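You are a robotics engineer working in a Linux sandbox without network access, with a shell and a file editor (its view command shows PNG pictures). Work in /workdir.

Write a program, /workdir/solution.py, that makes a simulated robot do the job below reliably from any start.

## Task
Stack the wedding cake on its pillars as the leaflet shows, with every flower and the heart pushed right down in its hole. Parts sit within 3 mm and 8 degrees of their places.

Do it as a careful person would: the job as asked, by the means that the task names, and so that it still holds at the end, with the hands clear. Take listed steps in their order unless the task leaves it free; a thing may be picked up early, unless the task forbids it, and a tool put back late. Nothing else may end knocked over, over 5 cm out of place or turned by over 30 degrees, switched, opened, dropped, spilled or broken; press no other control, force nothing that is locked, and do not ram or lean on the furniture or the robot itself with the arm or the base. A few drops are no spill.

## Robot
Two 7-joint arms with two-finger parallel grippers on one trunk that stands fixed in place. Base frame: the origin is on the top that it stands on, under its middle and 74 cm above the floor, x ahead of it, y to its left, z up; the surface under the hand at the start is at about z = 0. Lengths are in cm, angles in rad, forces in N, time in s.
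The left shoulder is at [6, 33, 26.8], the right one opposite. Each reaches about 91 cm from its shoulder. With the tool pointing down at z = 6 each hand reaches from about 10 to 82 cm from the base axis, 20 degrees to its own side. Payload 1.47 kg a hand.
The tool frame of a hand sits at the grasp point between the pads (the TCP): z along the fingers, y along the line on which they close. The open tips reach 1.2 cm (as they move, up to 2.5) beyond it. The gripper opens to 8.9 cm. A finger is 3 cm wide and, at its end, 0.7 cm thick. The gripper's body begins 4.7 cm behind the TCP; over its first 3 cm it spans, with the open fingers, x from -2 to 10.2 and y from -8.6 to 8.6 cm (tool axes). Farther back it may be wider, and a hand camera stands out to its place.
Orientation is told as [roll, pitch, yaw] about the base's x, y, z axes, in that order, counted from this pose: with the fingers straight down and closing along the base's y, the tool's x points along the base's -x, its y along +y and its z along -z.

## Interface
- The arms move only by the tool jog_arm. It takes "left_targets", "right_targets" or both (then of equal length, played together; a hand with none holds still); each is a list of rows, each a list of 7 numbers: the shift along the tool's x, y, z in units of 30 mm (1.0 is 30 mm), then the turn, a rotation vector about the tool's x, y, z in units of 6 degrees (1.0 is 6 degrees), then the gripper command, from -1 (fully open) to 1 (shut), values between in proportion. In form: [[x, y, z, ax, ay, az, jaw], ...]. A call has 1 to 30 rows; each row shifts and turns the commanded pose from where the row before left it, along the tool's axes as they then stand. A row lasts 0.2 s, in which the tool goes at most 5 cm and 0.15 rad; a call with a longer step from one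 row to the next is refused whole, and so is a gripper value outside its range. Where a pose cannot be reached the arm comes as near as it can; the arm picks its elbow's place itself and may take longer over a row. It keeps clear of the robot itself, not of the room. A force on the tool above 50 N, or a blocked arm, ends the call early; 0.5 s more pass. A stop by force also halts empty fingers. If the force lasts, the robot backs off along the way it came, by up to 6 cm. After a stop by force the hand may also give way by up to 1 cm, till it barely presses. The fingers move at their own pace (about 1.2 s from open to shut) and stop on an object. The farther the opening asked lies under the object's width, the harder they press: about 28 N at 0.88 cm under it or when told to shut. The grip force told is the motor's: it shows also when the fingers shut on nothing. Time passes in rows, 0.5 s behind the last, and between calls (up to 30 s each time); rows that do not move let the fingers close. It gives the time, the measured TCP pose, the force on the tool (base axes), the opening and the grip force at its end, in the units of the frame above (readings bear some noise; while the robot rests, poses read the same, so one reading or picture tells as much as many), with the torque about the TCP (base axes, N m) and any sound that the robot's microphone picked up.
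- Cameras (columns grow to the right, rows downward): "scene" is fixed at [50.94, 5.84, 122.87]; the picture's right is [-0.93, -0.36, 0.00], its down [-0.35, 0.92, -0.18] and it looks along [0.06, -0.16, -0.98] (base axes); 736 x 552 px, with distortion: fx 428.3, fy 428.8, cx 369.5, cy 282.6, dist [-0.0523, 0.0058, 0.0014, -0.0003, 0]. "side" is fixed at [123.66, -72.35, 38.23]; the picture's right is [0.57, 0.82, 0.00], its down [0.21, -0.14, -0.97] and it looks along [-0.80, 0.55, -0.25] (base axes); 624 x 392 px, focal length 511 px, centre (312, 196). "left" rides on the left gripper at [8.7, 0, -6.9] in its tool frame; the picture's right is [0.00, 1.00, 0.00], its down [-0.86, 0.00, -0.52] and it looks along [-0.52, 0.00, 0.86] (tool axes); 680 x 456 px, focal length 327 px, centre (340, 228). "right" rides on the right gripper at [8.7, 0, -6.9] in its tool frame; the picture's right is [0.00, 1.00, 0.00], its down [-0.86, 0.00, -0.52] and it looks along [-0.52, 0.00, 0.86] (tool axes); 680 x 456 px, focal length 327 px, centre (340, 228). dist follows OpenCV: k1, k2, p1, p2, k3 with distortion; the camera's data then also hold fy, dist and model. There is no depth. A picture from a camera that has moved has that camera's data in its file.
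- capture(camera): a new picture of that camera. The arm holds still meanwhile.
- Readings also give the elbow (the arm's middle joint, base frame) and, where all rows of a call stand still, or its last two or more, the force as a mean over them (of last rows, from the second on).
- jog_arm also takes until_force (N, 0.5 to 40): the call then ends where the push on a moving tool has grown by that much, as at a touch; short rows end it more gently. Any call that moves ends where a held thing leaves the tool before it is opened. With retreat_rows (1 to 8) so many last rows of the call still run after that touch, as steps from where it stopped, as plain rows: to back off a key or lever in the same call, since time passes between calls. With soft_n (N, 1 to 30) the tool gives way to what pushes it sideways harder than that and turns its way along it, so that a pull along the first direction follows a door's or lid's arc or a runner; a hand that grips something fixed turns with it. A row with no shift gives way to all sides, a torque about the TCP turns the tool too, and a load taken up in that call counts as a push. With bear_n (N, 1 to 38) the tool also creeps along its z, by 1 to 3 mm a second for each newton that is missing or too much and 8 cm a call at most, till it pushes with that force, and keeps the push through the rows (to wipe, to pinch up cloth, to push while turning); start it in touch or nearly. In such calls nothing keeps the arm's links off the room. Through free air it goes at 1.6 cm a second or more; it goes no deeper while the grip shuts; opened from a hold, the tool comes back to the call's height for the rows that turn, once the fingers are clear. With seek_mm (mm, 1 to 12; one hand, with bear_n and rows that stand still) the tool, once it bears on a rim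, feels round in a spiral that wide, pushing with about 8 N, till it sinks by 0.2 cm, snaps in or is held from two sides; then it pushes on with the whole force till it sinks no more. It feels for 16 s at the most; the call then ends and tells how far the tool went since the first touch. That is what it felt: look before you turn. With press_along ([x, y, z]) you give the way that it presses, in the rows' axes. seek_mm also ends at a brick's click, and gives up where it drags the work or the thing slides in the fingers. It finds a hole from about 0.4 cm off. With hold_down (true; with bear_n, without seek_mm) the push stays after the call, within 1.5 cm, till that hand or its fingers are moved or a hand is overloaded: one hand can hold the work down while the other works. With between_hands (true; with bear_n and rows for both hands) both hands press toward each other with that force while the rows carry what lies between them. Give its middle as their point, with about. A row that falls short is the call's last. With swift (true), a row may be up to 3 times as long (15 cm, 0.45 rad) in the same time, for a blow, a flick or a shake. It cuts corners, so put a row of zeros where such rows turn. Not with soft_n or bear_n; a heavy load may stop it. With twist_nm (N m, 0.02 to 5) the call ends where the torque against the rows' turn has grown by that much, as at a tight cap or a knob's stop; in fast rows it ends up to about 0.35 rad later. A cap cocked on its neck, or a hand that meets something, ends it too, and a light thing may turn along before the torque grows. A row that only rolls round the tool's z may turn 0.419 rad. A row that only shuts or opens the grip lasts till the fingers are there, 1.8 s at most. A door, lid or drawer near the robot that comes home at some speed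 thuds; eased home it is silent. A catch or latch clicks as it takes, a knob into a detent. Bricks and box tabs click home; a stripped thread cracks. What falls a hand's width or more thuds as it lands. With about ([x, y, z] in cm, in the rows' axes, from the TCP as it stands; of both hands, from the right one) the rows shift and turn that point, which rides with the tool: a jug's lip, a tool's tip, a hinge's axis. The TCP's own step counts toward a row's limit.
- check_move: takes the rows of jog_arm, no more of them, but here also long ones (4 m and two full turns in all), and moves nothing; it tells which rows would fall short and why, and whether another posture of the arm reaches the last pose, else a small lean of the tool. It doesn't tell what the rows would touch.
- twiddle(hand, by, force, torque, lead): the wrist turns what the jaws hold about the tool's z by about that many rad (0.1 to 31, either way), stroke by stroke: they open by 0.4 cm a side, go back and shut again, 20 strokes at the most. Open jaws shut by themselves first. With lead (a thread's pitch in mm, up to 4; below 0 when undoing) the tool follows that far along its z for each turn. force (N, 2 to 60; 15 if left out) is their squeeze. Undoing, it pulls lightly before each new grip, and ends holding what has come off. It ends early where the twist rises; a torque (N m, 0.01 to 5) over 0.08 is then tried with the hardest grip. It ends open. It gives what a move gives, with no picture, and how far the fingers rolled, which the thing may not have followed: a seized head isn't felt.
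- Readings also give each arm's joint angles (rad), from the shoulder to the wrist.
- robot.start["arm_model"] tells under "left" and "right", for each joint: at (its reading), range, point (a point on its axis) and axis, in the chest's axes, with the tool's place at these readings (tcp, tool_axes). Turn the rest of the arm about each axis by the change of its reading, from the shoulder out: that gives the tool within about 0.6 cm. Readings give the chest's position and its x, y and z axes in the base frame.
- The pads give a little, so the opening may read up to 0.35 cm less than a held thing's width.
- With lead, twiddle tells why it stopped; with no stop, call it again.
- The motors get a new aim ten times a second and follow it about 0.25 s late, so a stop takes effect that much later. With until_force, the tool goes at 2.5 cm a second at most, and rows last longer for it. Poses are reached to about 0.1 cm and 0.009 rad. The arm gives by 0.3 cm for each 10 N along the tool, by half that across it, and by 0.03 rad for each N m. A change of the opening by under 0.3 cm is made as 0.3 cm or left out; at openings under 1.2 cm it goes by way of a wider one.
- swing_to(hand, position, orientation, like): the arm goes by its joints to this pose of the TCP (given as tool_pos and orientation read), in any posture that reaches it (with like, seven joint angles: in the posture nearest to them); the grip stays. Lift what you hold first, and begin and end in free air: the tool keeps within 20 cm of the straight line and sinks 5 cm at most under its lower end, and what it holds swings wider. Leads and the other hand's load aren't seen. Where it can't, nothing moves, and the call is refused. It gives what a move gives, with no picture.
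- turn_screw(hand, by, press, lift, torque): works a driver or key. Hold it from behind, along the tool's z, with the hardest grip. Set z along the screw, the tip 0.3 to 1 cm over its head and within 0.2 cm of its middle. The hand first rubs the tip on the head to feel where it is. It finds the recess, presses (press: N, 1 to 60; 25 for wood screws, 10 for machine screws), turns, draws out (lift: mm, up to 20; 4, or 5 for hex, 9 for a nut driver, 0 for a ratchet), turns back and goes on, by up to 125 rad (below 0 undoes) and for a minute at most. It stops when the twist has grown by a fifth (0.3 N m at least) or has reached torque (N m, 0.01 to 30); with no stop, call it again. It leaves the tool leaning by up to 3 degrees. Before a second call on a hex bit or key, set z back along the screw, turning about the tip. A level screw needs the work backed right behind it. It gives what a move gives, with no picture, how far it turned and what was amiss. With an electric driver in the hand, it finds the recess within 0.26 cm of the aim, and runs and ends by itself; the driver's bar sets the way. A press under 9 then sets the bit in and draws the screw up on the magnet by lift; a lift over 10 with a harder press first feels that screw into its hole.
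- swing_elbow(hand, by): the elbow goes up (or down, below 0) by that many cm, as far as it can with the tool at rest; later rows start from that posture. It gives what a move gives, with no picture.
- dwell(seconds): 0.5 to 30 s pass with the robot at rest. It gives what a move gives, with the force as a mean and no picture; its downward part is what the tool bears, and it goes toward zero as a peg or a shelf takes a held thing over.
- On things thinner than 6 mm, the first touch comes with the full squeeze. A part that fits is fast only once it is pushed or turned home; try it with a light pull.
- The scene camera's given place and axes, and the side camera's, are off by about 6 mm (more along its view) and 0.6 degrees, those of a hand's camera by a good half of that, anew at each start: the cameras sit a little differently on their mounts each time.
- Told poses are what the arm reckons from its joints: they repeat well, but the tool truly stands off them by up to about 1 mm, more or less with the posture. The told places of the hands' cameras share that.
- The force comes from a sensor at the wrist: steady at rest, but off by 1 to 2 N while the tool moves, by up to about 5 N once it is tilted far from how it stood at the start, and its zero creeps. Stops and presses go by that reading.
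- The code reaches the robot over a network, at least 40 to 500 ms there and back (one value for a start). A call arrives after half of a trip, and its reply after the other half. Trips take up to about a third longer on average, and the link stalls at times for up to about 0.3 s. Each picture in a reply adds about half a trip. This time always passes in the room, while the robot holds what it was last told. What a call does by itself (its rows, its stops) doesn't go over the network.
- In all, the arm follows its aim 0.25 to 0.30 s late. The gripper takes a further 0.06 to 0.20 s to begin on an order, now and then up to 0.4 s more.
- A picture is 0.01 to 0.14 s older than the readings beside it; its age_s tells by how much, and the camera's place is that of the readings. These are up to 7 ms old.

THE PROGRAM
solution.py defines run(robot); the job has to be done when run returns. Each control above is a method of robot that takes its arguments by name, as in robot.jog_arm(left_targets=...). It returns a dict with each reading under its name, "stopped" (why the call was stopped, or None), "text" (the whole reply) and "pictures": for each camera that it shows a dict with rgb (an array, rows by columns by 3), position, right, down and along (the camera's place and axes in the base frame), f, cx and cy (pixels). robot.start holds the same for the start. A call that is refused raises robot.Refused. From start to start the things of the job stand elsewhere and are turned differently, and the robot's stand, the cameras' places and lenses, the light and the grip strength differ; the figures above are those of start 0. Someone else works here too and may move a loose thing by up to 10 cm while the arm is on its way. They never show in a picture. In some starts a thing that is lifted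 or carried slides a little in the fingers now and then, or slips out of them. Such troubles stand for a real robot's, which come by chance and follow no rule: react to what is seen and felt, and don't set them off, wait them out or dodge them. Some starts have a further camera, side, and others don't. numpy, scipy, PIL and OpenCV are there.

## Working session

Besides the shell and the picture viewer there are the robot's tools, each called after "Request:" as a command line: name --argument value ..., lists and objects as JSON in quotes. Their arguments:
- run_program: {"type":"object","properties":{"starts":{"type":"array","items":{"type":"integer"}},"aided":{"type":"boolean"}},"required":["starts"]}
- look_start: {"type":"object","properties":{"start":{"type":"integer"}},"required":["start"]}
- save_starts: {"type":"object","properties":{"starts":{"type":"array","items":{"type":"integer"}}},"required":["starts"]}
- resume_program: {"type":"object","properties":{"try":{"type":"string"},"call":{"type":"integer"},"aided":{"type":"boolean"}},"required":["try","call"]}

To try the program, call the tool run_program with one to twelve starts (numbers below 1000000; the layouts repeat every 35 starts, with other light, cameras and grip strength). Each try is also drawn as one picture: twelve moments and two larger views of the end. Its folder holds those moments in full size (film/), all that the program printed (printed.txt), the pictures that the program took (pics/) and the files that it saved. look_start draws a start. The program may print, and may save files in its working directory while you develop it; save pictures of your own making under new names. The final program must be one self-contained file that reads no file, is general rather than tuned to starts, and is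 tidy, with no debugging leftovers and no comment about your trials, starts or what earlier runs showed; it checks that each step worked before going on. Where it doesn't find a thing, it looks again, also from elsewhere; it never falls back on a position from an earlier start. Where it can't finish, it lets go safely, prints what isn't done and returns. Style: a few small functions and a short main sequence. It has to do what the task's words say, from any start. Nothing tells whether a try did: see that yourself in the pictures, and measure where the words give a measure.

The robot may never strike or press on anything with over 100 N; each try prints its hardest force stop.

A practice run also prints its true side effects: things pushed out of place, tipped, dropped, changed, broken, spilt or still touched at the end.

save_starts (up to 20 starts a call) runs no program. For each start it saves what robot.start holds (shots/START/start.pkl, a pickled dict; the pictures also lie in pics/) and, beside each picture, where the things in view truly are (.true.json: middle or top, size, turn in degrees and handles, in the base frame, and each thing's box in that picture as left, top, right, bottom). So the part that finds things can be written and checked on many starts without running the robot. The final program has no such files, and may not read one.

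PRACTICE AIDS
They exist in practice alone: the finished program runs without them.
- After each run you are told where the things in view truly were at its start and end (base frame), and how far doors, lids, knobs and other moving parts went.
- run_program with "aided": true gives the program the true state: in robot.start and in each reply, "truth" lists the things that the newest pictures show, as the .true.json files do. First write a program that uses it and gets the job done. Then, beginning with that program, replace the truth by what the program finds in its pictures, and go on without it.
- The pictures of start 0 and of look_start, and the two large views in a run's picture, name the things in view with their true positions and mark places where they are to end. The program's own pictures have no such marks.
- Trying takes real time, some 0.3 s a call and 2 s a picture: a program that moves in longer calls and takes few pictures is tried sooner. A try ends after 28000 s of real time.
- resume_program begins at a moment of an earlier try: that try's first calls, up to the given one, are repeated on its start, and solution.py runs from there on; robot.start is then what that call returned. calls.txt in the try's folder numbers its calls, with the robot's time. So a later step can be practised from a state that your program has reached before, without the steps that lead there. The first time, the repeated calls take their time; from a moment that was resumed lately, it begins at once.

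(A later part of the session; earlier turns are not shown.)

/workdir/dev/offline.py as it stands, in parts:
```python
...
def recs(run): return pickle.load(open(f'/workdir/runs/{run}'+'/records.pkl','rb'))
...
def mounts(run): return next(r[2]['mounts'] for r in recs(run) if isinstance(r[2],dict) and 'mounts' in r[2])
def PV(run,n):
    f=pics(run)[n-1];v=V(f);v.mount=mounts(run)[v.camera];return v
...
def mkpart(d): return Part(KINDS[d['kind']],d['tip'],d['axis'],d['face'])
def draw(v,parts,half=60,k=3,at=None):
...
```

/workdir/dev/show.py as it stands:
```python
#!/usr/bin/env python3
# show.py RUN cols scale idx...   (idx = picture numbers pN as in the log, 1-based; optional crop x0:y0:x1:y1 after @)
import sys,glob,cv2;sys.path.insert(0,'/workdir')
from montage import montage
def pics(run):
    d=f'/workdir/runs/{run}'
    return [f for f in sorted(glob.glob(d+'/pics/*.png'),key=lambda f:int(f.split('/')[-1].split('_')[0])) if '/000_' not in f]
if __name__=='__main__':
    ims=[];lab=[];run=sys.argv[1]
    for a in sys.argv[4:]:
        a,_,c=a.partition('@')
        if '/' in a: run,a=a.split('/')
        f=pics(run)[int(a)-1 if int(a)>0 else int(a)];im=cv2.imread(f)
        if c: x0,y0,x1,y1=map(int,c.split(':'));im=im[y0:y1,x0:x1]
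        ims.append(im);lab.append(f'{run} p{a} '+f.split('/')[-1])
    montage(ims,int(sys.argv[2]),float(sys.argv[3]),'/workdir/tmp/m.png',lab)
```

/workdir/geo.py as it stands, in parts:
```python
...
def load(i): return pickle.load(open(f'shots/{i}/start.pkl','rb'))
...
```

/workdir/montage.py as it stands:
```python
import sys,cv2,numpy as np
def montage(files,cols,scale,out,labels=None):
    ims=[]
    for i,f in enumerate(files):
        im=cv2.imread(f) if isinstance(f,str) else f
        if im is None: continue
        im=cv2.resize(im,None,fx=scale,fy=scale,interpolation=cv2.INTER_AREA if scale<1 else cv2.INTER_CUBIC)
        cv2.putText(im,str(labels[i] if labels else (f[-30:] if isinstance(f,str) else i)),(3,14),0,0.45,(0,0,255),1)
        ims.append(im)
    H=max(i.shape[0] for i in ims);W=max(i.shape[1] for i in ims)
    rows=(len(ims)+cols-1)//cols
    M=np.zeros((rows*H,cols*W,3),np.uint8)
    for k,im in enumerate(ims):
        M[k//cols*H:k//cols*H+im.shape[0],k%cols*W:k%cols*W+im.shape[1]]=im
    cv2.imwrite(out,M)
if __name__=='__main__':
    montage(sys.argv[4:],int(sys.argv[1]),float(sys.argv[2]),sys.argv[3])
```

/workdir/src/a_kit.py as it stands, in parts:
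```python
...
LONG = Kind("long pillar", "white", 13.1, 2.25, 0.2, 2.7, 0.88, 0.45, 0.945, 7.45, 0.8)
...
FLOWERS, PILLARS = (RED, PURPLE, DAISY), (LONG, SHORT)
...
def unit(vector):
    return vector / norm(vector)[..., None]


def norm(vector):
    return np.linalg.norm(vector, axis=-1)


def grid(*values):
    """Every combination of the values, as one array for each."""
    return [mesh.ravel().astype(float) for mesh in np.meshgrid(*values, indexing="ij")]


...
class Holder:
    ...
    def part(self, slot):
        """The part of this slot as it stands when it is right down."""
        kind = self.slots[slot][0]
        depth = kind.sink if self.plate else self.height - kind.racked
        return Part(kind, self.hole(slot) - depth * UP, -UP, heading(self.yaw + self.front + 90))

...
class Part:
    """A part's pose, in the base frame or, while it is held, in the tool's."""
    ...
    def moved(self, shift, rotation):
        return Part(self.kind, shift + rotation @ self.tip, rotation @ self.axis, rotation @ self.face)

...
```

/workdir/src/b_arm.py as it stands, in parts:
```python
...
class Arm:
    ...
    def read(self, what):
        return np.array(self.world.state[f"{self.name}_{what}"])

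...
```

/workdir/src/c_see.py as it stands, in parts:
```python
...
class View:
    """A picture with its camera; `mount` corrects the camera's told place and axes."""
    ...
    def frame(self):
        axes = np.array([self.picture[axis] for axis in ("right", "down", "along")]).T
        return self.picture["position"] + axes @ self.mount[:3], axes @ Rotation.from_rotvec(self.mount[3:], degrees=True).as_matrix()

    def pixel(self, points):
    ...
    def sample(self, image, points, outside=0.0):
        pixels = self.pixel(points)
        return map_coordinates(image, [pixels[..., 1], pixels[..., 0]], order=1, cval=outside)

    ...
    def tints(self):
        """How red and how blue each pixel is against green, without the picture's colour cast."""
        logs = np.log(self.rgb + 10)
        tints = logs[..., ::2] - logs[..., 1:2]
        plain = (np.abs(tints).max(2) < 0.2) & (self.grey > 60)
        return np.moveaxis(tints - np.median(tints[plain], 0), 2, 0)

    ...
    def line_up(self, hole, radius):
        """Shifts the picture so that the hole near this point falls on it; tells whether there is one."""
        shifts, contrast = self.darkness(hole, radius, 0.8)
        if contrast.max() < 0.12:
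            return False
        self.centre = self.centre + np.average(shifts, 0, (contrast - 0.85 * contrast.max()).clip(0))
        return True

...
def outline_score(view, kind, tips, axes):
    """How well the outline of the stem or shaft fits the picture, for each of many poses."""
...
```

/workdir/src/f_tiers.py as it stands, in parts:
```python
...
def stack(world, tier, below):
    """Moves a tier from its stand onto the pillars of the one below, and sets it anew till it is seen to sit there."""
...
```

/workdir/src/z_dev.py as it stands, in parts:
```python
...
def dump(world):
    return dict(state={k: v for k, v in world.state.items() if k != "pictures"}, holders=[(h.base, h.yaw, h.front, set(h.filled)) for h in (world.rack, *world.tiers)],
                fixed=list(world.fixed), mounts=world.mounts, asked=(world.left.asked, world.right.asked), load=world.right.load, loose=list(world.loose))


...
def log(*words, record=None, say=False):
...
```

```bash
cd /workdir && python3 dev/show.py 025_start13 3 0.8 14 15 17 18 19 23 && cat dev/offline.py
```

```text
import sys,time;sys.path.insert(0,'/workdir')
exec(open('/workdir/solution.py').read())
import geo,glob,os,pickle
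def V(f,mount=None):
    return View(f.split('_')[-1][:-4],geo.loadpic(f),np.zeros(6) if mount is None else mount)
sys.path.insert(0,'/workdir/dev')
from show import pics
from montage import montage
def recs(run): return pickle.load(open(f'/workdir/runs/{run}'+'/records.pkl','rb'))
@cache
def mounts(run): return next(r[2]['mounts'] for r in recs(run) if isinstance(r[2],dict) and 'mounts' in r[2])
def PV(run,n):
    f=pics(run)[n-1];v=V(f);v.mount=mounts(run)[v.camera];return v
KINDS={k.name:k for k in (RED,PURPLE,DAISY,HEART,LONG,SHORT)}
def mkpart(d): return Part(KINDS[d['kind']],d['tip'],d['axis'],d['face'])
def draw(v,parts,half=60,k=3,at=None):
    c=v.pixel(parts[0].tip*.7+.3*parts[0].head if at is None else at);M=np.array([[k,0,k*(half-c[0])],[0,k,k*(half-c[1])]])
    im=cv2.warpAffine(np.ascontiguousarray(v.picture['rgb'][...,::-1]),M,(2*half*k,2*half*k),flags=cv2.INTER_CUBIC)
    for p,col in zip(parts,((0,0,255),(255,128,0),(0,255,255))):
        K=p.kind;side=unit(np.cross(p.axis,p.tip-v.frame[0]))
        for s in(-1,1):
            up=np.r_[0,np.linspace(2.2*K.shank,K.length-K.head,10)];r=np.r_[K.tip,[K.shank]*9,K.width/2]
            for u in v.pixel(p.tip-up[:,None]*p.axis+s*r[:,None]*side): cv2.circle(im,tuple(np.round(M@[*u,1]).astype(int)),1,col,-1)
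    return im
def hovers(run,kinds=None,half=None,k=None):
    ims=[];lab=[]
    for n,w,r in recs(run):
        if w[0]!='hover' or (kinds and w[1] not in kinds): continue
        views=[PV(run,n-1),PV(run,n)];P,R=r['pose'];p=mkpart(r['load']).moved(P,R);t=time.time();f=refit(p,views,1.0)
        print(run,n,w[1],((f.tip-p.tip)@R).round(2),((f.head-p.head)@R).round(2),[outline_score(v,p.kind,f.tip[None],f.axis[None])[0].round(2) for v in views],round(time.time()-t,2))
        for v in views: ims.append(draw(v,[f,p],*((half,k) if half else (45,3) if p.kind.shank<.5 else (68,2))));lab.append(f'{run} p{n}')
    return ims,lab
class _R:
    class Refused(Exception): pass
def restore(run,key='RETRY',nth=0):
    r=[r[2] for r in recs(run) if r[1][0]==key][nth];rob=_R();rob.start=r['state'];w=World(rob)
    for h,(b,y,f,fl) in zip((w.rack,*w.tiers),r['holders']): h.base,h.yaw,h.front,h.filled=b,y,f,set(fl)
    w.fixed=r['fixed'];w.left.asked,w.right.asked=r['asked'];w.right.load=r['load'] and mkpart(r['load']);w.loose=[mkpart(p) for p in r['loose']];return w
def nearest(arm,q,solids):
    (c,),rad=arm.body(np.array(q)[None]);d=np.array([[clearance(c[None,i:i+1],rad[i],[s])[0] for s in solids] for i in range(len(c))]);i,j=np.unravel_index(d.argmin(),d.shape)
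    p,R=[v[0] for v in arm.chain.forward(np.array(q)[None])[:2]]
    return round(float(d.min()),2),((c[i]-p)@R).round(1).tolist(),np.round(solids[j][:5],1).tolist()
```

View /workdir/tmp/m.png

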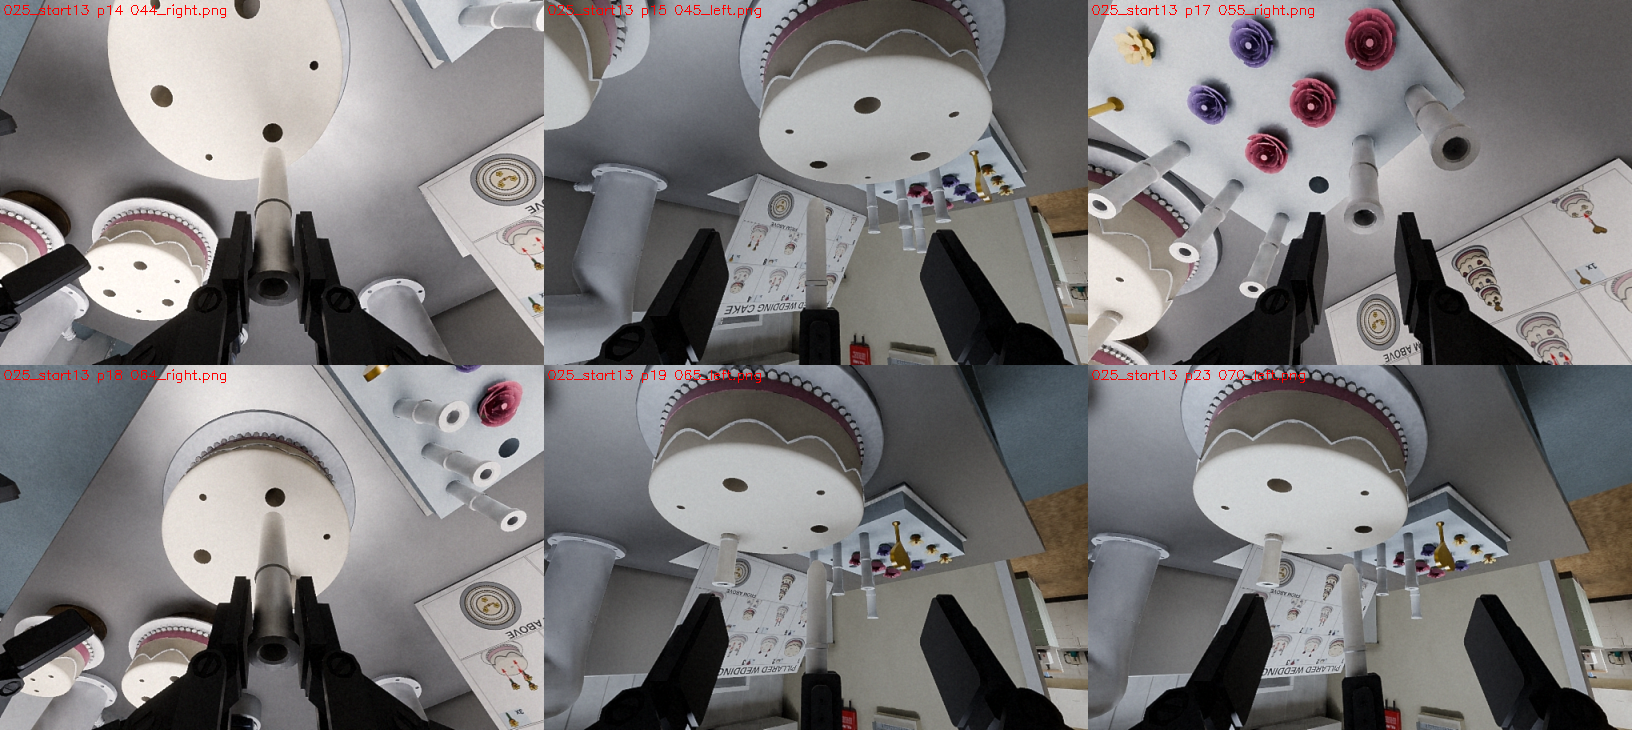

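```bash
cd /workdir && cat > tmp/z2.py <<'E'
exec(open('/workdir/dev/offline.py').read())
ims=[];lab=[]
for run,ns in (('025_start13',(15,19,21,23,25,27)),):
  for n,w,r in recs(run):
    if w[0]=='sight' and n in ns:
        views=[PV(run,n-1),PV(run,n)]
        for v in views: v.line_up(r['hole'],LONG.hole)
        f=mkpart(r['fit']);P,R=r['pose'];p=mkpart(r['load']).moved(P,R)
        print(run,n,(f.tip-r['hole']).round(2),f.axis.round(2),[(outline_score(v,f.kind,f.tip[None],f.axis[None])[0].round(2),outline_score(v,f.kind,p.tip[None],p.axis[None])[0].round(2)) for v in views],(f.tip-p.tip).round(2))
        for v in views:
            im=draw(v,[f,p],65,3,at=f.tip-3*f.axis);ims.append(im);lab.append(f'{run[-3:]} p{n}')
montage(ims,4,1.0,'/workdir/tmp/m.png',lab)
E
python3 tmp/z2.py; cat src/a_kit.py | sed -n 1,180p
```

```text
025_start13 15 [-0.25 -0.13  3.84] [-0.02 -0.01 -1.  ] [(0.47, 0.36), (0.49, 0.42)] [-0.25 -0.12  0.  ]
025_start13 19 [1.18 0.31 3.75] [ 0.09  0.03 -1.  ] [(0.46, 0.47), (0.38, 0.35)] [ 1.19  0.29 -0.01]
025_start13 21 [ 0.49 -0.22  3.85] [ 0.04 -0.01 -1.  ] [(0.42, 0.32), (0.5, 0.34)] [ 0.58 -0.22  0.01]
025_start13 23 [ 0.48 -0.21  3.85] [ 0.04 -0.01 -1.  ] [(0.42, 0.42), (0.5, 0.5)] [-0.01  0.01 -0.  ]
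025_start13 25 [ 0.3  -0.01  3.8 ] [ 0.02  0.   -1.  ] [(0.38, 0.29), (0.48, 0.4)] [0.25 0.08 0.  ]
025_start13 27 [1.18 0.02 3.79] [ 0.09 -0.   -1.  ] [(0.28, 0.24), (0.48, 0.42)] [ 1.25 -0.03  0.01]
"""Builds the pillared wedding cake that the leaflet shows. Lengths are in cm, angles in degrees."""
from collections import namedtuple
from contextlib import suppress
from dataclasses import dataclass, field, replace
from functools import cache, cached_property
from itertools import combinations, islice, permutations, product

import cv2
import numpy as np
from scipy.ndimage import map_coordinates
from scipy.optimize import least_squares
from scipy.spatial import Delaunay, cKDTree
from scipy.spatial.transform import Rotation

X, Y, UP = np.eye(3)


class Trouble(Exception):
    """A step could not be done."""


class Slip(Trouble):
    """The held part has left the hand."""


class Refusal(Trouble):
    """The robot would not make a call."""


# ---------------------------------------------------------------- the kit

@dataclass(frozen=True)
class Kind:
    """A sort of part that goes into a hole, tip first."""
    name: str
    colour: str
    length: float
    width: float    # where it is gripped
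    head: float     # from its top to the middle of its head or cap
    bite: float     # how far the finger tips reach past that middle
    shank: float    # radius of its stem or shaft
    tip: float      # radius of the tapered end
    hole: float     # radius of its hole
    sink: float     # how deep it goes into a tier
    racked: float   # height of its tip in the rack


RED = Kind("large rose", "red", 4.7, 3.4, 0.85, 0.9, 0.33, 0.1, 0.35, 2.4, 1.2)
PURPLE = Kind("small rose", "purple", 4.3, 2.8, 0.65, 0.9, 0.33, 0.1, 0.35, 2.4, 1.2)
DAISY = Kind("daisy", "yellow", 4.0, 2.4, 0.45, 0.85, 0.33, 0.1, 0.35, 2.4, 1.2)
HEART = Kind("heart", "gold", 9.3, 0.65, 1.7, 1.5, 0.33, 0.1, 0.35, 2.4, 1.2)
LONG = Kind("long pillar", "white", 13.1, 2.25, 0.2, 2.7, 0.88, 0.45, 0.945, 7.45, 0.8)
SHORT = Kind("short pillar", "white", 11.5, 1.95, 0.2, 2.7, 0.72, 0.36, 0.78, 6.55, 0.8)
FLOWERS, PILLARS = (RED, PURPLE, DAISY), (LONG, SHORT)

RACK_TOP = 3.6
RACK_HALF = (11.8, 11.2)
RACK_SLOTS = [(kind, x, y) for y, row in ((8.4, (SHORT, LONG, LONG, LONG)), (2.8, (SHORT, RED, RED, RED)),
                                          (-2.8, (SHORT, PURPLE, PURPLE, PURPLE)), (-8.4, (HEART, DAISY, DAISY, DAISY)))
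              for x, kind in zip((9, 3, -3, -9), row)]
STAND_TOP = 4.0


def turn(axis, degrees):
    return Rotation.from_rotvec(np.multiply.outer(np.radians(degrees), axis)).as_matrix()


def heading(degrees):
    return turn(UP, degrees) @ X


def bearing(vector):
    return np.degrees(np.arctan2(vector[..., 1], vector[..., 0]))


def wrap(degrees, period=360):
    return (degrees + period / 2) % period - period / 2


def unit(vector):
    return vector / norm(vector)[..., None]


def norm(vector):
    return np.linalg.norm(vector, axis=-1)


def grid(*values):
    """Every combination of the values, as one array for each."""
    return [mesh.ravel().astype(float) for mesh in np.meshgrid(*values, indexing="ij")]


def ring(kind, radius, first):
    return [(kind, *radius * heading(first + 120 * k)[:2]) for k in range(3)]


def solid(at, low, high, radius=0.0, half=(0, 0), yaw=0.0):
    """An upright box with rounded corners; without `half` it is a cylinder."""
    return [at[0], at[1], low, high, radius, *half, np.radians(yaw)]


@dataclass(eq=False)
class Holder:
    """A tier or the rack: a thing with holes for parts in its top."""
    name: str
    slots: list         # kind, x, y in its own frame
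    height: float       # from its underside to its top
    radius: float = 0.0
    plate: float = 0.0  # radius of its plate
    base: np.ndarray = None
    yaw: float = 0.0
    front: float = 0.0  # the heart's direction in its own frame
    filled: set = field(default_factory=set)
    seated: bool = False    # seen to sit on its pillars

    def hole(self, slot):
        return self.base + turn(UP, self.yaw) @ [*self.slots[slot][1:], self.height]

    def slots_for(self, kind):
        return [slot for slot, (wanted, _, _) in enumerate(self.slots) if wanted is kind]

    def part(self, slot):
        """The part of this slot as it stands when it is right down."""
        kind = self.slots[slot][0]
        depth = kind.sink if self.plate else self.height - kind.racked
        return Part(kind, self.hole(slot) - depth * UP, -UP, heading(self.yaw + self.front + 90))

    def body(self):
        low = self.base[2]
        if self.plate:
            return [solid(self.base, low, low + self.height, self.radius), solid(self.base, low, low + 1, self.plate)]
        return [solid(self.base, 0, self.height, 0, RACK_HALF, self.yaw), solid(self.base, 0, 0.6, 0.7, RACK_HALF, self.yaw)]

    def solids(self):
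        return self.body() + [piece for slot in self.filled for piece in self.part(slot).solids()]


@dataclass(eq=False)
class Part:
    """A part's pose, in the base frame or, while it is held, in the tool's."""
    kind: Kind
    tip: np.ndarray
    axis: np.ndarray            # from its top to its tip
    face: np.ndarray = None     # across the heart's faces

    def along(self, from_top):
        return self.tip - np.multiply.outer(self.kind.length - np.asarray(from_top), self.axis)

    @property
    def head(self):
        return self.along(self.kind.head)

    def moved(self, shift, rotation):
        return Part(self.kind, shift + rotation @ self.tip, rotation @ self.axis, rotation @ self.face)

    def balls(self):
        kind = self.kind
        shank = self.along(np.linspace(2, kind.length - kind.shank, 6))
        return np.r_[np.c_[shank, np.full(6, kind.shank)], [[*self.head, 2.3 if kind is HEART else kind.width / 2]]]

    def solids(self):
        kind, top = self.kind, self.along(0)
        if abs(self.axis[2]) < 0.7:
            rise = max(kind.width / 2, 0.5)
            return [solid((top + self.tip) / 2, self.head[2] - rise, self.head[2] + rise,
                          2.4 if kind is HEART else rise, (kind.length / 2 - rise, 0), bearing(self.axis))]
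        low, high = sorted((top[2], self.tip[2]))
        if kind is HEART:
            return [solid(top, low, high, 0.6, (0, 1.9), bearing(self.face))]
        return [solid(top, low, high, kind.width / 2)]


def new_kit():
    rack = Holder("rack", RACK_SLOTS, RACK_TOP, filled=set(range(len(RACK_SLOTS))))
    tiers = [Holder("bottom tier", ring(RED, 7.47, -90) + ring(LONG, 5.98, 90), 8.7, 10.0, 12.5),
             Holder("middle tier", ring(PURPLE, 5.16, -90) + ring(SHORT, 4.27, 90), 6.9, 7.5, 9.3),
             Holder("top tier", ring(DAISY, 3.08, -90) + [(HEART, 0, 0)], 6.2, 5.0, 6.8)]
    return rack, tiers
```

View /workdir/tmp/m.png

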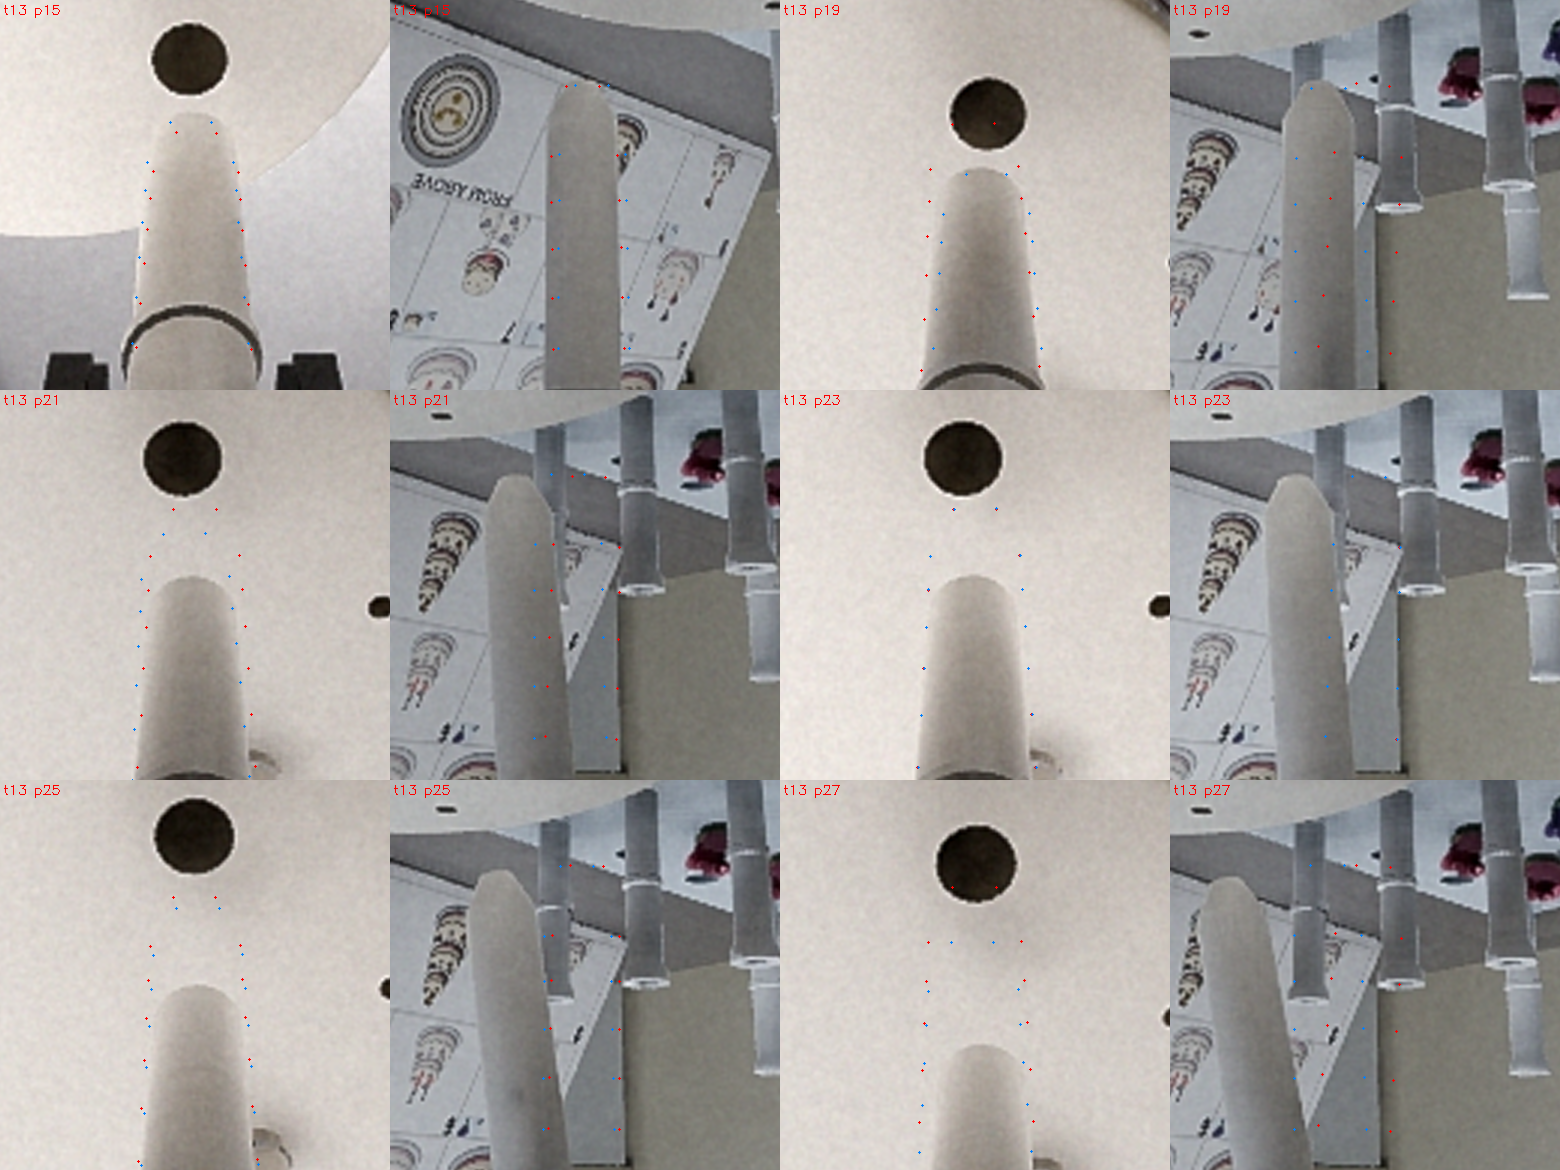

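```bash
cd /workdir && cat > tmp/z3.py <<'E'
exec(open('/workdir/dev/offline.py').read())
import re
data=[]
for d in sorted(glob.glob('/workdir/runs/0[12]*_start*')):
    run=os.path.basename(d)
    if not os.path.exists(d+'/records.pkl') or not os.path.exists(d+'/log.txt'): continue
    try: rs=recs(run); mounts(run)
    except Exception as e: continue
    L=open(d+'/log.txt').read().split('\n')
    for n,w,r in rs:
        if w[0]!='sight' or not isinstance(r,dict) or 'hole' not in r: continue
        if w[1] not in('long pillar','short pillar','heart'): continue
        idx=[i for i,l in enumerate(L) if f'|p{n}|' in l and '] sight' in l]
        if not idx: continue
        ok=False
        for l in L[idx[0]+1:idx[0]+5]:
            m=re.search(r'push (\d+) depth ([-\d.]+) of ([\d.]+)',l)
            if m and m.group(1)=='3' and float(m.group(2))>float(m.group(3))-0.3: ok=True
            if 'sight' in l or 'view' in l: break
        ps=pics(run)
        if not(ps[n-2].endswith('right.png') and ps[n-1].endswith('left.png')): continue
        data.append((run,n,w[1],ok,r))
pickle.dump(data,open('/workdir/tmp/sights.pkl','wb'))
from collections import Counter
print(len(data),Counter((k,ok) for _,_,k,ok,_ in data))
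print(Counter(r[:3] for r,*_ in data))
for run,n,k,ok,r in data:
    P,R=r['pose'];p=mkpart(r['load']).moved(P,R);f=mkpart(r['fit'])
    d=norm(f.tip-p.tip)
    if d>0.45 or not ok: print(run,n,k,ok,((f.tip-p.tip)@R).round(2),np.round(r['load']['axis'],2))
E
python3 tmp/z3.py; nproc
```

```text
199 Counter({('long pillar', True): 77, ('short pillar', True): 73, ('long pillar', False): 30, ('heart', True): 15, ('short pillar', False): 3, ('heart', False): 1})
Counter({'023': 55, '021': 28, '018': 26, '015': 25, '025': 24, '019': 20, '014': 12, '013': 6, '012': 3})
012_start1 49 long pillar False [0.19 0.06 0.  ] [-0.01 -0.    1.  ]
014_start52 31 long pillar False [ 0.28  0.27 -0.  ] [0.   0.01 1.  ]
014_start56 35 long pillar False [-0.05 -0.11  0.  ] [0. 0. 1.]
014_start63 27 long pillar False [-0.1   0.12  0.  ] [0. 0. 1.]
014_start63 31 long pillar False [-0.16  0.13 -0.  ] [-0.  0.  1.]
015_start91 27 long pillar False [-0.01 -0.03  0.  ] [-0.  0.  1.]
015_start91 35 long pillar False [-0.15 -0.03  0.  ] [0. 0. 1.]
015_start98 27 long pillar False [ 0.23  0.07 -0.  ] [0. 0. 1.]
015_start98 31 long pillar False [0.03 0.01 0.  ] [ 0.01 -0.    1.  ]
018_start122 31 long pillar False [-0.07 -0.12  0.  ] [0. 0. 1.]
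018_start126 27 long pillar False [-0.06  0.03  0.  ] [0. 0. 1.]
018_start126 35 long pillar False [-0.1   0.01  0.  ] [ 0. -0.  1.]
021_start192 35 long pillar False [-0.    0.13  0.  ] [ 0. -0.  1.]
021_start193 35 long pillar False [-0.11 -0.04  0.  ] [0. 0. 1.]
021_start196 27 long pillar False [ 0.07 -0.03  0.  ] [-0.  0.  1.]
023_start792919 27 long pillar False [-0.03  0.02  0.  ] [ 0. -0.  1.]
023_start792919 132 heart False [ 0.22 -0.01  0.  ] [-0.  0.  1.]
023_start849617 36 long pillar False [-0.13 -0.03 -0.  ] [-0. -0.  1.]
025_start12 19 long pillar False [ 0.03 -0.05  0.  ] [0. 0. 1.]
025_start13 19 long pillar False [ 1.19 -0.3  -0.  ] [0. 0. 1.]
025_start13 21 long pillar False [ 0.57  0.22 -0.06] [ 0.1  -0.02  1.  ]
025_start13 23 long pillar False [-0.01 -0.01  0.  ] [ 0.14 -0.    0.99]
025_start13 25 long pillar False [ 0.25 -0.08 -0.04] [ 0.14 -0.01  0.99]
025_start13 27 long pillar False [ 1.23  0.04 -0.21] [ 0.16 -0.01  0.99]
025_start13 31 long pillar False [0.31 0.51 0.  ] [ 0.25 -0.01  0.97]
025_start13 33 long pillar False [-0.01 -0.02  0.  ] [0.28 0.03 0.96]
025_start13 35 long pillar False [ 1.2  -0.71 -0.33] [0.27 0.03 0.96]
025_start13 37 long pillar False [ 1.21  0.77 -0.42] [ 0.37 -0.03  0.93]
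025_start13 39 long pillar False [ 0.31  0.26 -0.17] [0.46 0.03 0.89]
025_start23 15 long pillar False [-0.19 -0.05  0.  ] [ 0.01 -0.    1.  ]
025_start23 23 long pillar False [-0.38 -0.09 -0.  ] [-0. -0.  1.]
025_start34 50 short pillar False [ 0.21 -0.4   0.37] [-0.85 -0.    0.52]
025_start34 52 short pillar False [ 0.09 -0.36  0.11] [-0.83 -0.04  0.55]
025_start34 54 short pillar False [ 0.32 -0.5   0.4 ] [-0.82 -0.07  0.56]
2
```

```bash
cd /workdir && cat > tmp/z4.py <<'E'
exec(open('/workdir/dev/offline.py').read())
import itertools
data=pickle.load(open('/workdir/tmp/sights.pkl','rb'))
cases=[]
for run,n,k,ok,r in data:
    if run=='025_start34' and k=='short pillar' or run=='025_start13' and n>23: continue
    P,R=r['pose'];p=mkpart(r['load']).moved(P,R);f=mkpart(r['fit'])
    if run=='025_start13' and n>=19:
        r0=[d[4] for d in data if d[0]==run and d[1]==19][0]
        l=mkpart(r0['load']);h=l.head;l.tip=l.tip+[-0.25,0,0];l.axis=unit(l.tip-h);f=l.moved(P,R);p=mkpart(r0['load']).moved(P,R)
    vs=[PV(run,n-1),PV(run,n)]
    for v in vs:
        v.line_up(r['hole'],p.kind.hole)
        c=v.pixel(f.tip-3*f.axis).round().astype(int);x0,y0=np.maximum(c-130,0)
        t=v.tints[:,y0:y0+260,x0:x0+260].copy();v.grey=v.grey[y0:y0+260,x0:x0+260].copy();v.__dict__['tints']=t;v.rgb=v.rgb[y0:y0+260,x0:x0+260].astype(np.uint8);v.centre=v.centre-[x0,y0]
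        v.picture={k:(x[y0:y0+260,x0:x0+260].copy() if k=='rgb' else x) for k,x in v.picture.items()}
    cases.append((run,n,k,[v.__dict__ for v in vs],dict(p.__dict__,kind=k),dict(f.__dict__,kind=k),R))
pickle.dump(cases,open('/workdir/tmp/cases.pkl','wb'));print(len(cases))
E
time python3 tmp/z4.py; ls -la tmp/cases.pkl
cat > tmp/z5.py <<'E'
exec(open('/workdir/dev/offline.py').read())
def mkview(d):
    v=View.__new__(View);v.__dict__.update(d);return v
cases=[(run,n,k,[mkview(d) for d in vs],mkpart(p),mkpart(f),R) for run,n,k,vs,p,f,R in pickle.load(open('/workdir/tmp/cases.pkl','rb'))]
def bench(fit,offs=(0,-1.0,1.0),step=1,show=True):
    t=time.time();errs=[];bad=[]
    for run,n,k,vs,p,f,R in cases[::step]+(cases[-1:0] if step==1 else [c for c in cases if c[0]=='025_start13']):
        for o in offs:
            tip=p.tip+o*R[:,0];q=Part(p.kind,tip,unit(tip-p.head),p.face)
            g=fit(q,vs,1.5);e=norm((g.tip-f.tip)[:2]);errs.append(e)
            if e>0.3: bad.append((run,n,k[0],o,round(e,2)))
    errs=np.array(errs).reshape(-1,len(offs))
    print('bad',(errs>0.3).sum(0),'of',len(errs),'median',np.median(errs,0).round(3),'90%',np.percentile(errs,90,0).round(2),'t',round((time.time()-t)/errs.size,2))
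    if show: print(bad)
    return errs
if __name__=='__main__': bench(refit)
E
time python3 tmp/z5.py
```

```text
189
-rw-r--r-- 1 agent agent 460319525 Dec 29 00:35 tmp/cases.pkl
bad [ 2 10  8] of 189 median [0.    0.032 0.034] 90% [0.   0.13 0.13] t 0.07
[('012_start1', 49, 'l', -1.0, 0.31), ('012_start1', 49, 'l', 1.0, 0.31), ('018_start122', 68, 's', -1.0, 2.26), ('019_start157', 80, 's', -1.0, 2.28), ('019_start157', 88, 's', -1.0, 2.25), ('019_start50', 55, 's', -1.0, 1.44), ('021_start192', 76, 's', -1.0, 2.14), ('021_start196', 57, 's', -1.0, 2.15), ('023_start294007', 88, 'h', 1.0, 0.48), ('023_start715436', 99, 'h', 1.0, 0.49), ('023_start792919', 63, 's', -1.0, 1.82), ('023_start849617', 91, 'h', 1.0, 0.59), ('023_start851768', 63, 's', -1.0, 1.92), ('025_start13', 19, 'l', 0, 1.47), ('025_start13', 19, 'l', 1.0, 1.45), ('025_start13', 21, 'l', 0, 0.3), ('025_start13', 21, 'l', -1.0, 0.31), ('025_start13', 21, 'l', 1.0, 2.01), ('025_start13', 23, 'l', 1.0, 2.0), ('025_start23', 55, 's', 1.0, 0.57)]
real	0m25.066s
user	0m19.174s
sys	0m2.862s

real	0m40.593s
user	0m40.255s
sys	0m0.212s
```

```bash
cd /workdir && cat > tmp/z6.py <<'E'
__name__='x'
exec(open('/workdir/tmp/z5.py').read())
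PAR={}
def outline_score(view, kind, tips, axes):
    taper = 2.2 * kind.shank
    bare = kind.sink - 0.5 if kind in FLOWERS else kind.length - 4
    up = np.r_[np.linspace(0.25, 1, 4) * taper, np.linspace(taper, bare, 9)[1:]]
    radii = np.interp(up, [0, taper], [kind.tip, kind.shank])
    sight = unit(tips - view.frame[0])
    side = unit(np.cross(axes, sight))
    forward = np.cross(sight, side)
    middles = tips[:, None] - up[:, None] * axes[:, None]
    blur = 1.3 * norm(tips[0] - view.frame[0]) / view.focal[0]
    end = tips + kind.tip * np.abs((sight * axes).sum(1))[:, None] * forward
    edges = [(middles + sign * radii[:, None] * side[:, None], sign * side[:, None]) for sign in (-1, 1)] + [(end[:, None], forward[:, None])]
    scores = []
    if 'logs' not in view.__dict__: view.logs=np.log(view.grey+10)
    for points, outward in edges:
        step = norm(np.stack([view.sample(image, points - blur * outward) - view.sample(image, points + blur * outward)
                                  for image in (view.logs, *view.tints)], -1))
        scores.append(np.sqrt(step.clip(0, PAR['cap']) + 0.01).mean(1))
    s=np.sqrt(scores[0] * scores[1]) + PAR['end'] * scores[2]
    inner=(radii-PAR['m']*blur).clip(0)
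    inside=view.sample(view.logs, middles + np.multiply.outer(np.linspace(-1,1,PAR['n']),inner)[:,None,:,None]*side[:,None])
    if PAR['mode']=='across':
        rough=np.sqrt(np.abs(np.diff(inside,axis=0)).max(0).clip(0,.5)+.01).mean(1)
    elif PAR['mode']=='along':
        rough=np.sqrt(np.abs(np.diff(inside,axis=2)).clip(0,.5)+.01).mean((0,2))
    elif PAR['mode']=='std':
        rough=inside.std((0,2))
    elif PAR['mode']=='std2':
        rough=np.sqrt(inside.std(0)+.01).mean(1)
    return s-PAR['w']*rough
def refit2(part, views, reach):
    kind, head, tip = part.kind, part.head, part.tip
    offsets = np.linspace(-1, 1, 25)
    at_head, at_tip = np.array(grid(offsets, offsets))[..., None]
    for scale in (reach, reach / 2, 0.2, 0.1):
        for view in views:
            axis = unit(tip - head)
            side = unit(np.cross(axis, tip - view.frame[0]))
            heads, tips = head + at_head * scale * side / 2, tip + at_tip * scale * side
            score = sum(outline_score(one, kind, tips, unit(tips - heads)) for one in (views if PAR['joint'] else [view]))
            score -= 0.6 * norm(heads - part.head) + PAR['pt'] * norm(tips - part.tip)
            head, tip = heads[score.argmax()], tips[score.argmax()]
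    return Part(kind, tip, unit(tip - head), part.face)
base=dict(cap=.5,end=.25,m=2,n=6,mode='across',w=0,joint=False,pt=.02)
for ch in eval(sys.argv[1]):
    PAR.clear();PAR.update(base,**ch);print(ch);bench(refit2,show=len(sys.argv)>2);sys.stdout.flush()
E
(python3 tmp/z6.py "[dict(w=.5),dict(w=1),dict(w=1,mode='along'),dict(w=.5,joint=True)]" 1 > tmp/o1.txt &) ; python3 tmp/z6.py "[dict(w=1,mode='std'),dict(w=.7,mode='std2'),dict(joint=True),dict(w=1,mode='along',joint=True)]" 1 > tmp/o2.txt; sleep 5; cut -c1-900 tmp/o1.txt tmp/o2.txt
```

```text
{'w': 0.5}
bad [2 3 6] of 189 median [0.008 0.035 0.037] 90% [0.05 0.11 0.12] t 0.13
[('012_start1', 49, 'l', 0, 0.34), ('012_start1', 49, 'l', -1.0, 0.31), ('012_start1', 49, 'l', 1.0, 0.31), ('023_start294007', 88, 'h', 1.0, 0.49), ('023_start715436', 99, 'h', 1.0, 0.49), ('023_start792919', 132, 'h', -1.0, 0.3), ('023_start849617', 91, 'h', 1.0, 0.4), ('025_start13', 21, 'l', -1.0, 0.31), ('025_start13', 21, 'l', 1.0, 0.3), ('025_start23', 55, 's', 0, 0.38), ('025_start23', 55, 's', 1.0, 0.53)]
{'w': 1}
bad [2 2 5] of 189 median [0.017 0.038 0.039] 90% [0.08 0.12 0.12] t 0.12
[('012_start1', 49, 'l', 0, 0.35), ('012_start1', 49, 'l', -1.0, 0.32), ('012_start1', 49, 'l', 1.0, 0.32), ('023_start412241', 74, 's', 1.0, 0.95), ('023_start715436', 99, 'h', 1.0, 0.49), ('025_start13', 21, 'l', 1.0, 0.3), ('025_start23', 55, 's', 0, 0.36), ('025_start23', 55, 's', -1.0, 0.39), ('025_start23', 55, 's', 1.0, 0.58)]
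{'w': 1, 'mode': 'along'}
bad [3 3 8] of 189 median [0.008 0.032 0.036] 90% [0.04 0.12 0.14] t 0.12
[('012_start1', 49, 'l', 0, 0.33), ('012_start1', 49, 'l', -1.0, 0.31), ('012_start1', 49, 'l', 1.0, 0.31), ('015_start98', 93, 'h', 1.0, 0.46), ('023_start294007', 88, 'h', 1.0, 0.61), ('023_start715436', 99, 'h', 1.0, 0.48), ('023_start792919', 27, 'l', 1.0, 3.16), ('023_start849617', 91, 'h', 1.0, 0.62), ('025_start13', 21, 'l', 0, 0.3), ('025_start13', 21, 'l', -1.0, 0.31), ('025_start13', 21, 'l', 1.0, 0.33), ('025_start23', 55, 's', 0, 0.39), ('025_start23', 55, 's', -1.0, 0.49), ('025_start23', 55, 's', 1.0, 0.55)]
{'w': 0.5, 'joint': True}
bad [ 2 23 28] of 189 median [0.038 0.072 0.072] 90% [0.16 0.85 0.76] t 0.22
[('012_start11', 225, 'l', -1.0, 1.59), ('012_start11', 225, 'l', 1.0, 0.31), ('012_start4', 47, 'l', 0, 0.46), ('012_start4', 47, 'l', 1.0, 0.44), ('015_start75', 59, 's', 1.0, 1.97), ('015_start87', 68, 's', -1.0, 2.3), ('015_start87', 68, 's', 1.0, 0.33), ('015_start91', 63, 's', 1.0, 0.76), ('015_start98', 62, 's', -1.0, 1.06), ('015_start98', 62, 's', 1.0, 1.36), ('015_start98', 93, 'h', -1.0, 1.26), ('015_start98', 93, 'h', 1.0, 0.77), ('018_start110', 63, 's', 1.0, 1.79), ('018_start110', 92, 'h', -1.0, 0.93), ('018_start110', 92, 'h', 1.0, 0.92), ('018_start122', 68, 's', -1.0, 1.74), ('018_start45', 93, 'h', -1.0, 0.65), ('018_start45', 93, 'h', 1.0, 0.61), ('019_start157', 80, 's', -1.0, 1.84), ('019_start157', 80, 's', 1.0, 0.51), ('019_start50', 92, 'h', -1.0, 0.85), ('019_start80', 91, 'h', -1.0, 0.32), ('019_start80', 91, 'h', 1.0, 1.2), ('021_start179', 88, 'h', -1.0, 1.19
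{'w': 1, 'mode': 'std'}
bad [ 3  3 21] of 189 median [0.008 0.033 0.051] 90% [0.07 0.13 0.39] t 0.12
[('012_start1', 49, 'l', 0, 0.34), ('012_start1', 49, 'l', -1.0, 0.31), ('012_start1', 49, 'l', 1.0, 0.33), ('014_start40', 35, 'l', 1.0, 1.52), ('014_start63', 35, 'l', 1.0, 1.48), ('015_start91', 35, 'l', 1.0, 1.25), ('015_start98', 93, 'h', 1.0, 0.39), ('018_start126', 35, 'l', 1.0, 1.74), ('019_start80', 35, 'l', 1.0, 0.46), ('021_start179', 35, 'l', 1.0, 1.81), ('021_start192', 35, 'l', 1.0, 1.77), ('021_start196', 97, 'h', 1.0, 0.57), ('023_start715436', 35, 'l', 1.0, 0.4), ('023_start715436', 99, 'h', 1.0, 0.88), ('023_start792919', 31, 'l', 1.0, 0.97), ('023_start792919', 59, 's', 1.0, 1.27), ('023_start849617', 91, 'h', 1.0, 0.61), ('023_start913034', 31, 'l', 1.0, 0.69), ('023_start913034', 35, 'l', 1.0, 1.93), ('025_start13', 19, 'l', 0, 1.64), ('025_start13', 19, 'l', 1.0, 1.63), ('025_start13', 21, 'l', -1.0, 0.3), ('025_start13', 21, 'l', 1.0, 2.01), ('025_start13', 23, 'l'
{'w': 0.7, 'mode': 'std2'}
bad [1 4 5] of 189 median [0.011 0.034 0.037] 90% [0.06 0.13 0.11] t 0.12
[('012_start1', 49, 'l', -1.0, 0.31), ('012_start1', 49, 'l', 1.0, 0.31), ('023_start715436', 99, 'h', 1.0, 0.49), ('023_start792919', 35, 'l', -1.0, 0.31), ('023_start792919', 59, 's', -1.0, 1.27), ('025_start13', 21, 'l', 1.0, 2.01), ('025_start13', 23, 'l', 1.0, 2.0), ('025_start23', 55, 's', 0, 0.38), ('025_start23', 55, 's', -1.0, 0.45), ('025_start23', 55, 's', 1.0, 0.57)]
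{'joint': True}
bad [ 3 25 35] of 189 median [0.042 0.08  0.082] 90% [0.15 0.68 0.91] t 0.22
[('012_start11', 225, 'l', 1.0, 0.31), ('012_start4', 47, 'l', 0, 0.46), ('013_start28', 78, 's', 1.0, 1.63), ('015_start75', 59, 's', 1.0, 1.97), ('015_start87', 68, 's', -1.0, 2.24), ('015_start87', 68, 's', 1.0, 0.33), ('015_start91', 63, 's', 1.0, 0.89), ('015_start98', 62, 's', -1.0, 0.93), ('015_start98', 62, 's', 1.0, 1.56), ('015_start98', 93, 'h', -1.0, 0.66), ('015_start98', 93, 'h', 1.0, 0.75), ('018_start110', 92, 'h', -1.0, 0.98), ('018_start110', 92, 'h', 1.0, 0.92), ('018_start122', 68, 's', -1.0, 1.76), ('018_start122', 76, 's', 1.0, 1.89), ('018_start45', 65, 's', 1.0, 1.52), ('018_start45', 93, 'h', -1.0, 0.77), ('018_start45', 93, 'h', 1.0, 0.87), ('019_start157', 80, 's', -1.0, 1.83), ('019_start50', 27, 'l', -1.0, 0.86), ('019_start50', 31, 'l', 1.0, 1.66), ('019_start50', 55, 's', 1.0, 1.82), ('019_start50', 63, 's', -1.0, 2.76), ('019_start50', 92, 'h', -1.0, 0.84)
{'w': 1, 'mode': 'along', 'joint': True}
bad [ 3 23 34] of 189 median [0.037 0.074 0.077] 90% [0.15 0.93 0.95] t 0.21
[('012_start11', 225, 'l', 1.0, 0.31), ('012_start4', 47, 'l', 0, 0.46), ('015_start87', 68, 's', 1.0, 1.59), ('015_start91', 63, 's', 1.0, 0.68), ('015_start98', 62, 's', -1.0, 1.01), ('015_start98', 62, 's', 1.0, 1.26), ('015_start98', 93, 'h', -1.0, 1.09), ('015_start98', 93, 'h', 1.0, 0.94), ('018_start110', 92, 'h', -1.0, 1.0), ('018_start110', 92, 'h', 1.0, 1.53), ('018_start122', 68, 's', -1.0, 1.77), ('018_start126', 63, 's', 1.0, 0.53), ('018_start45', 57, 's', -1.0, 1.55), ('018_start45', 93, 'h', -1.0, 0.81), ('018_start45', 93, 'h', 1.0, 1.08), ('019_start157', 31, 'l', 1.0, 1.65), ('019_start157', 80, 's', -1.0, 1.83), ('019_start50', 92, 'h', -1.0, 0.85), ('019_start80',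 35, 'l', 1.0, 0.56), ('019_start80', 55, 's', 1.0, 0.97), ('019_start80', 91, 'h', -1.0, 1.24), ('019_start80', 91, 'h', 1.0, 1.64), ('021_start179', 59, 's', 1.0, 1.05), ('021_start179', 88, 'h', -1.0, 1.1
```

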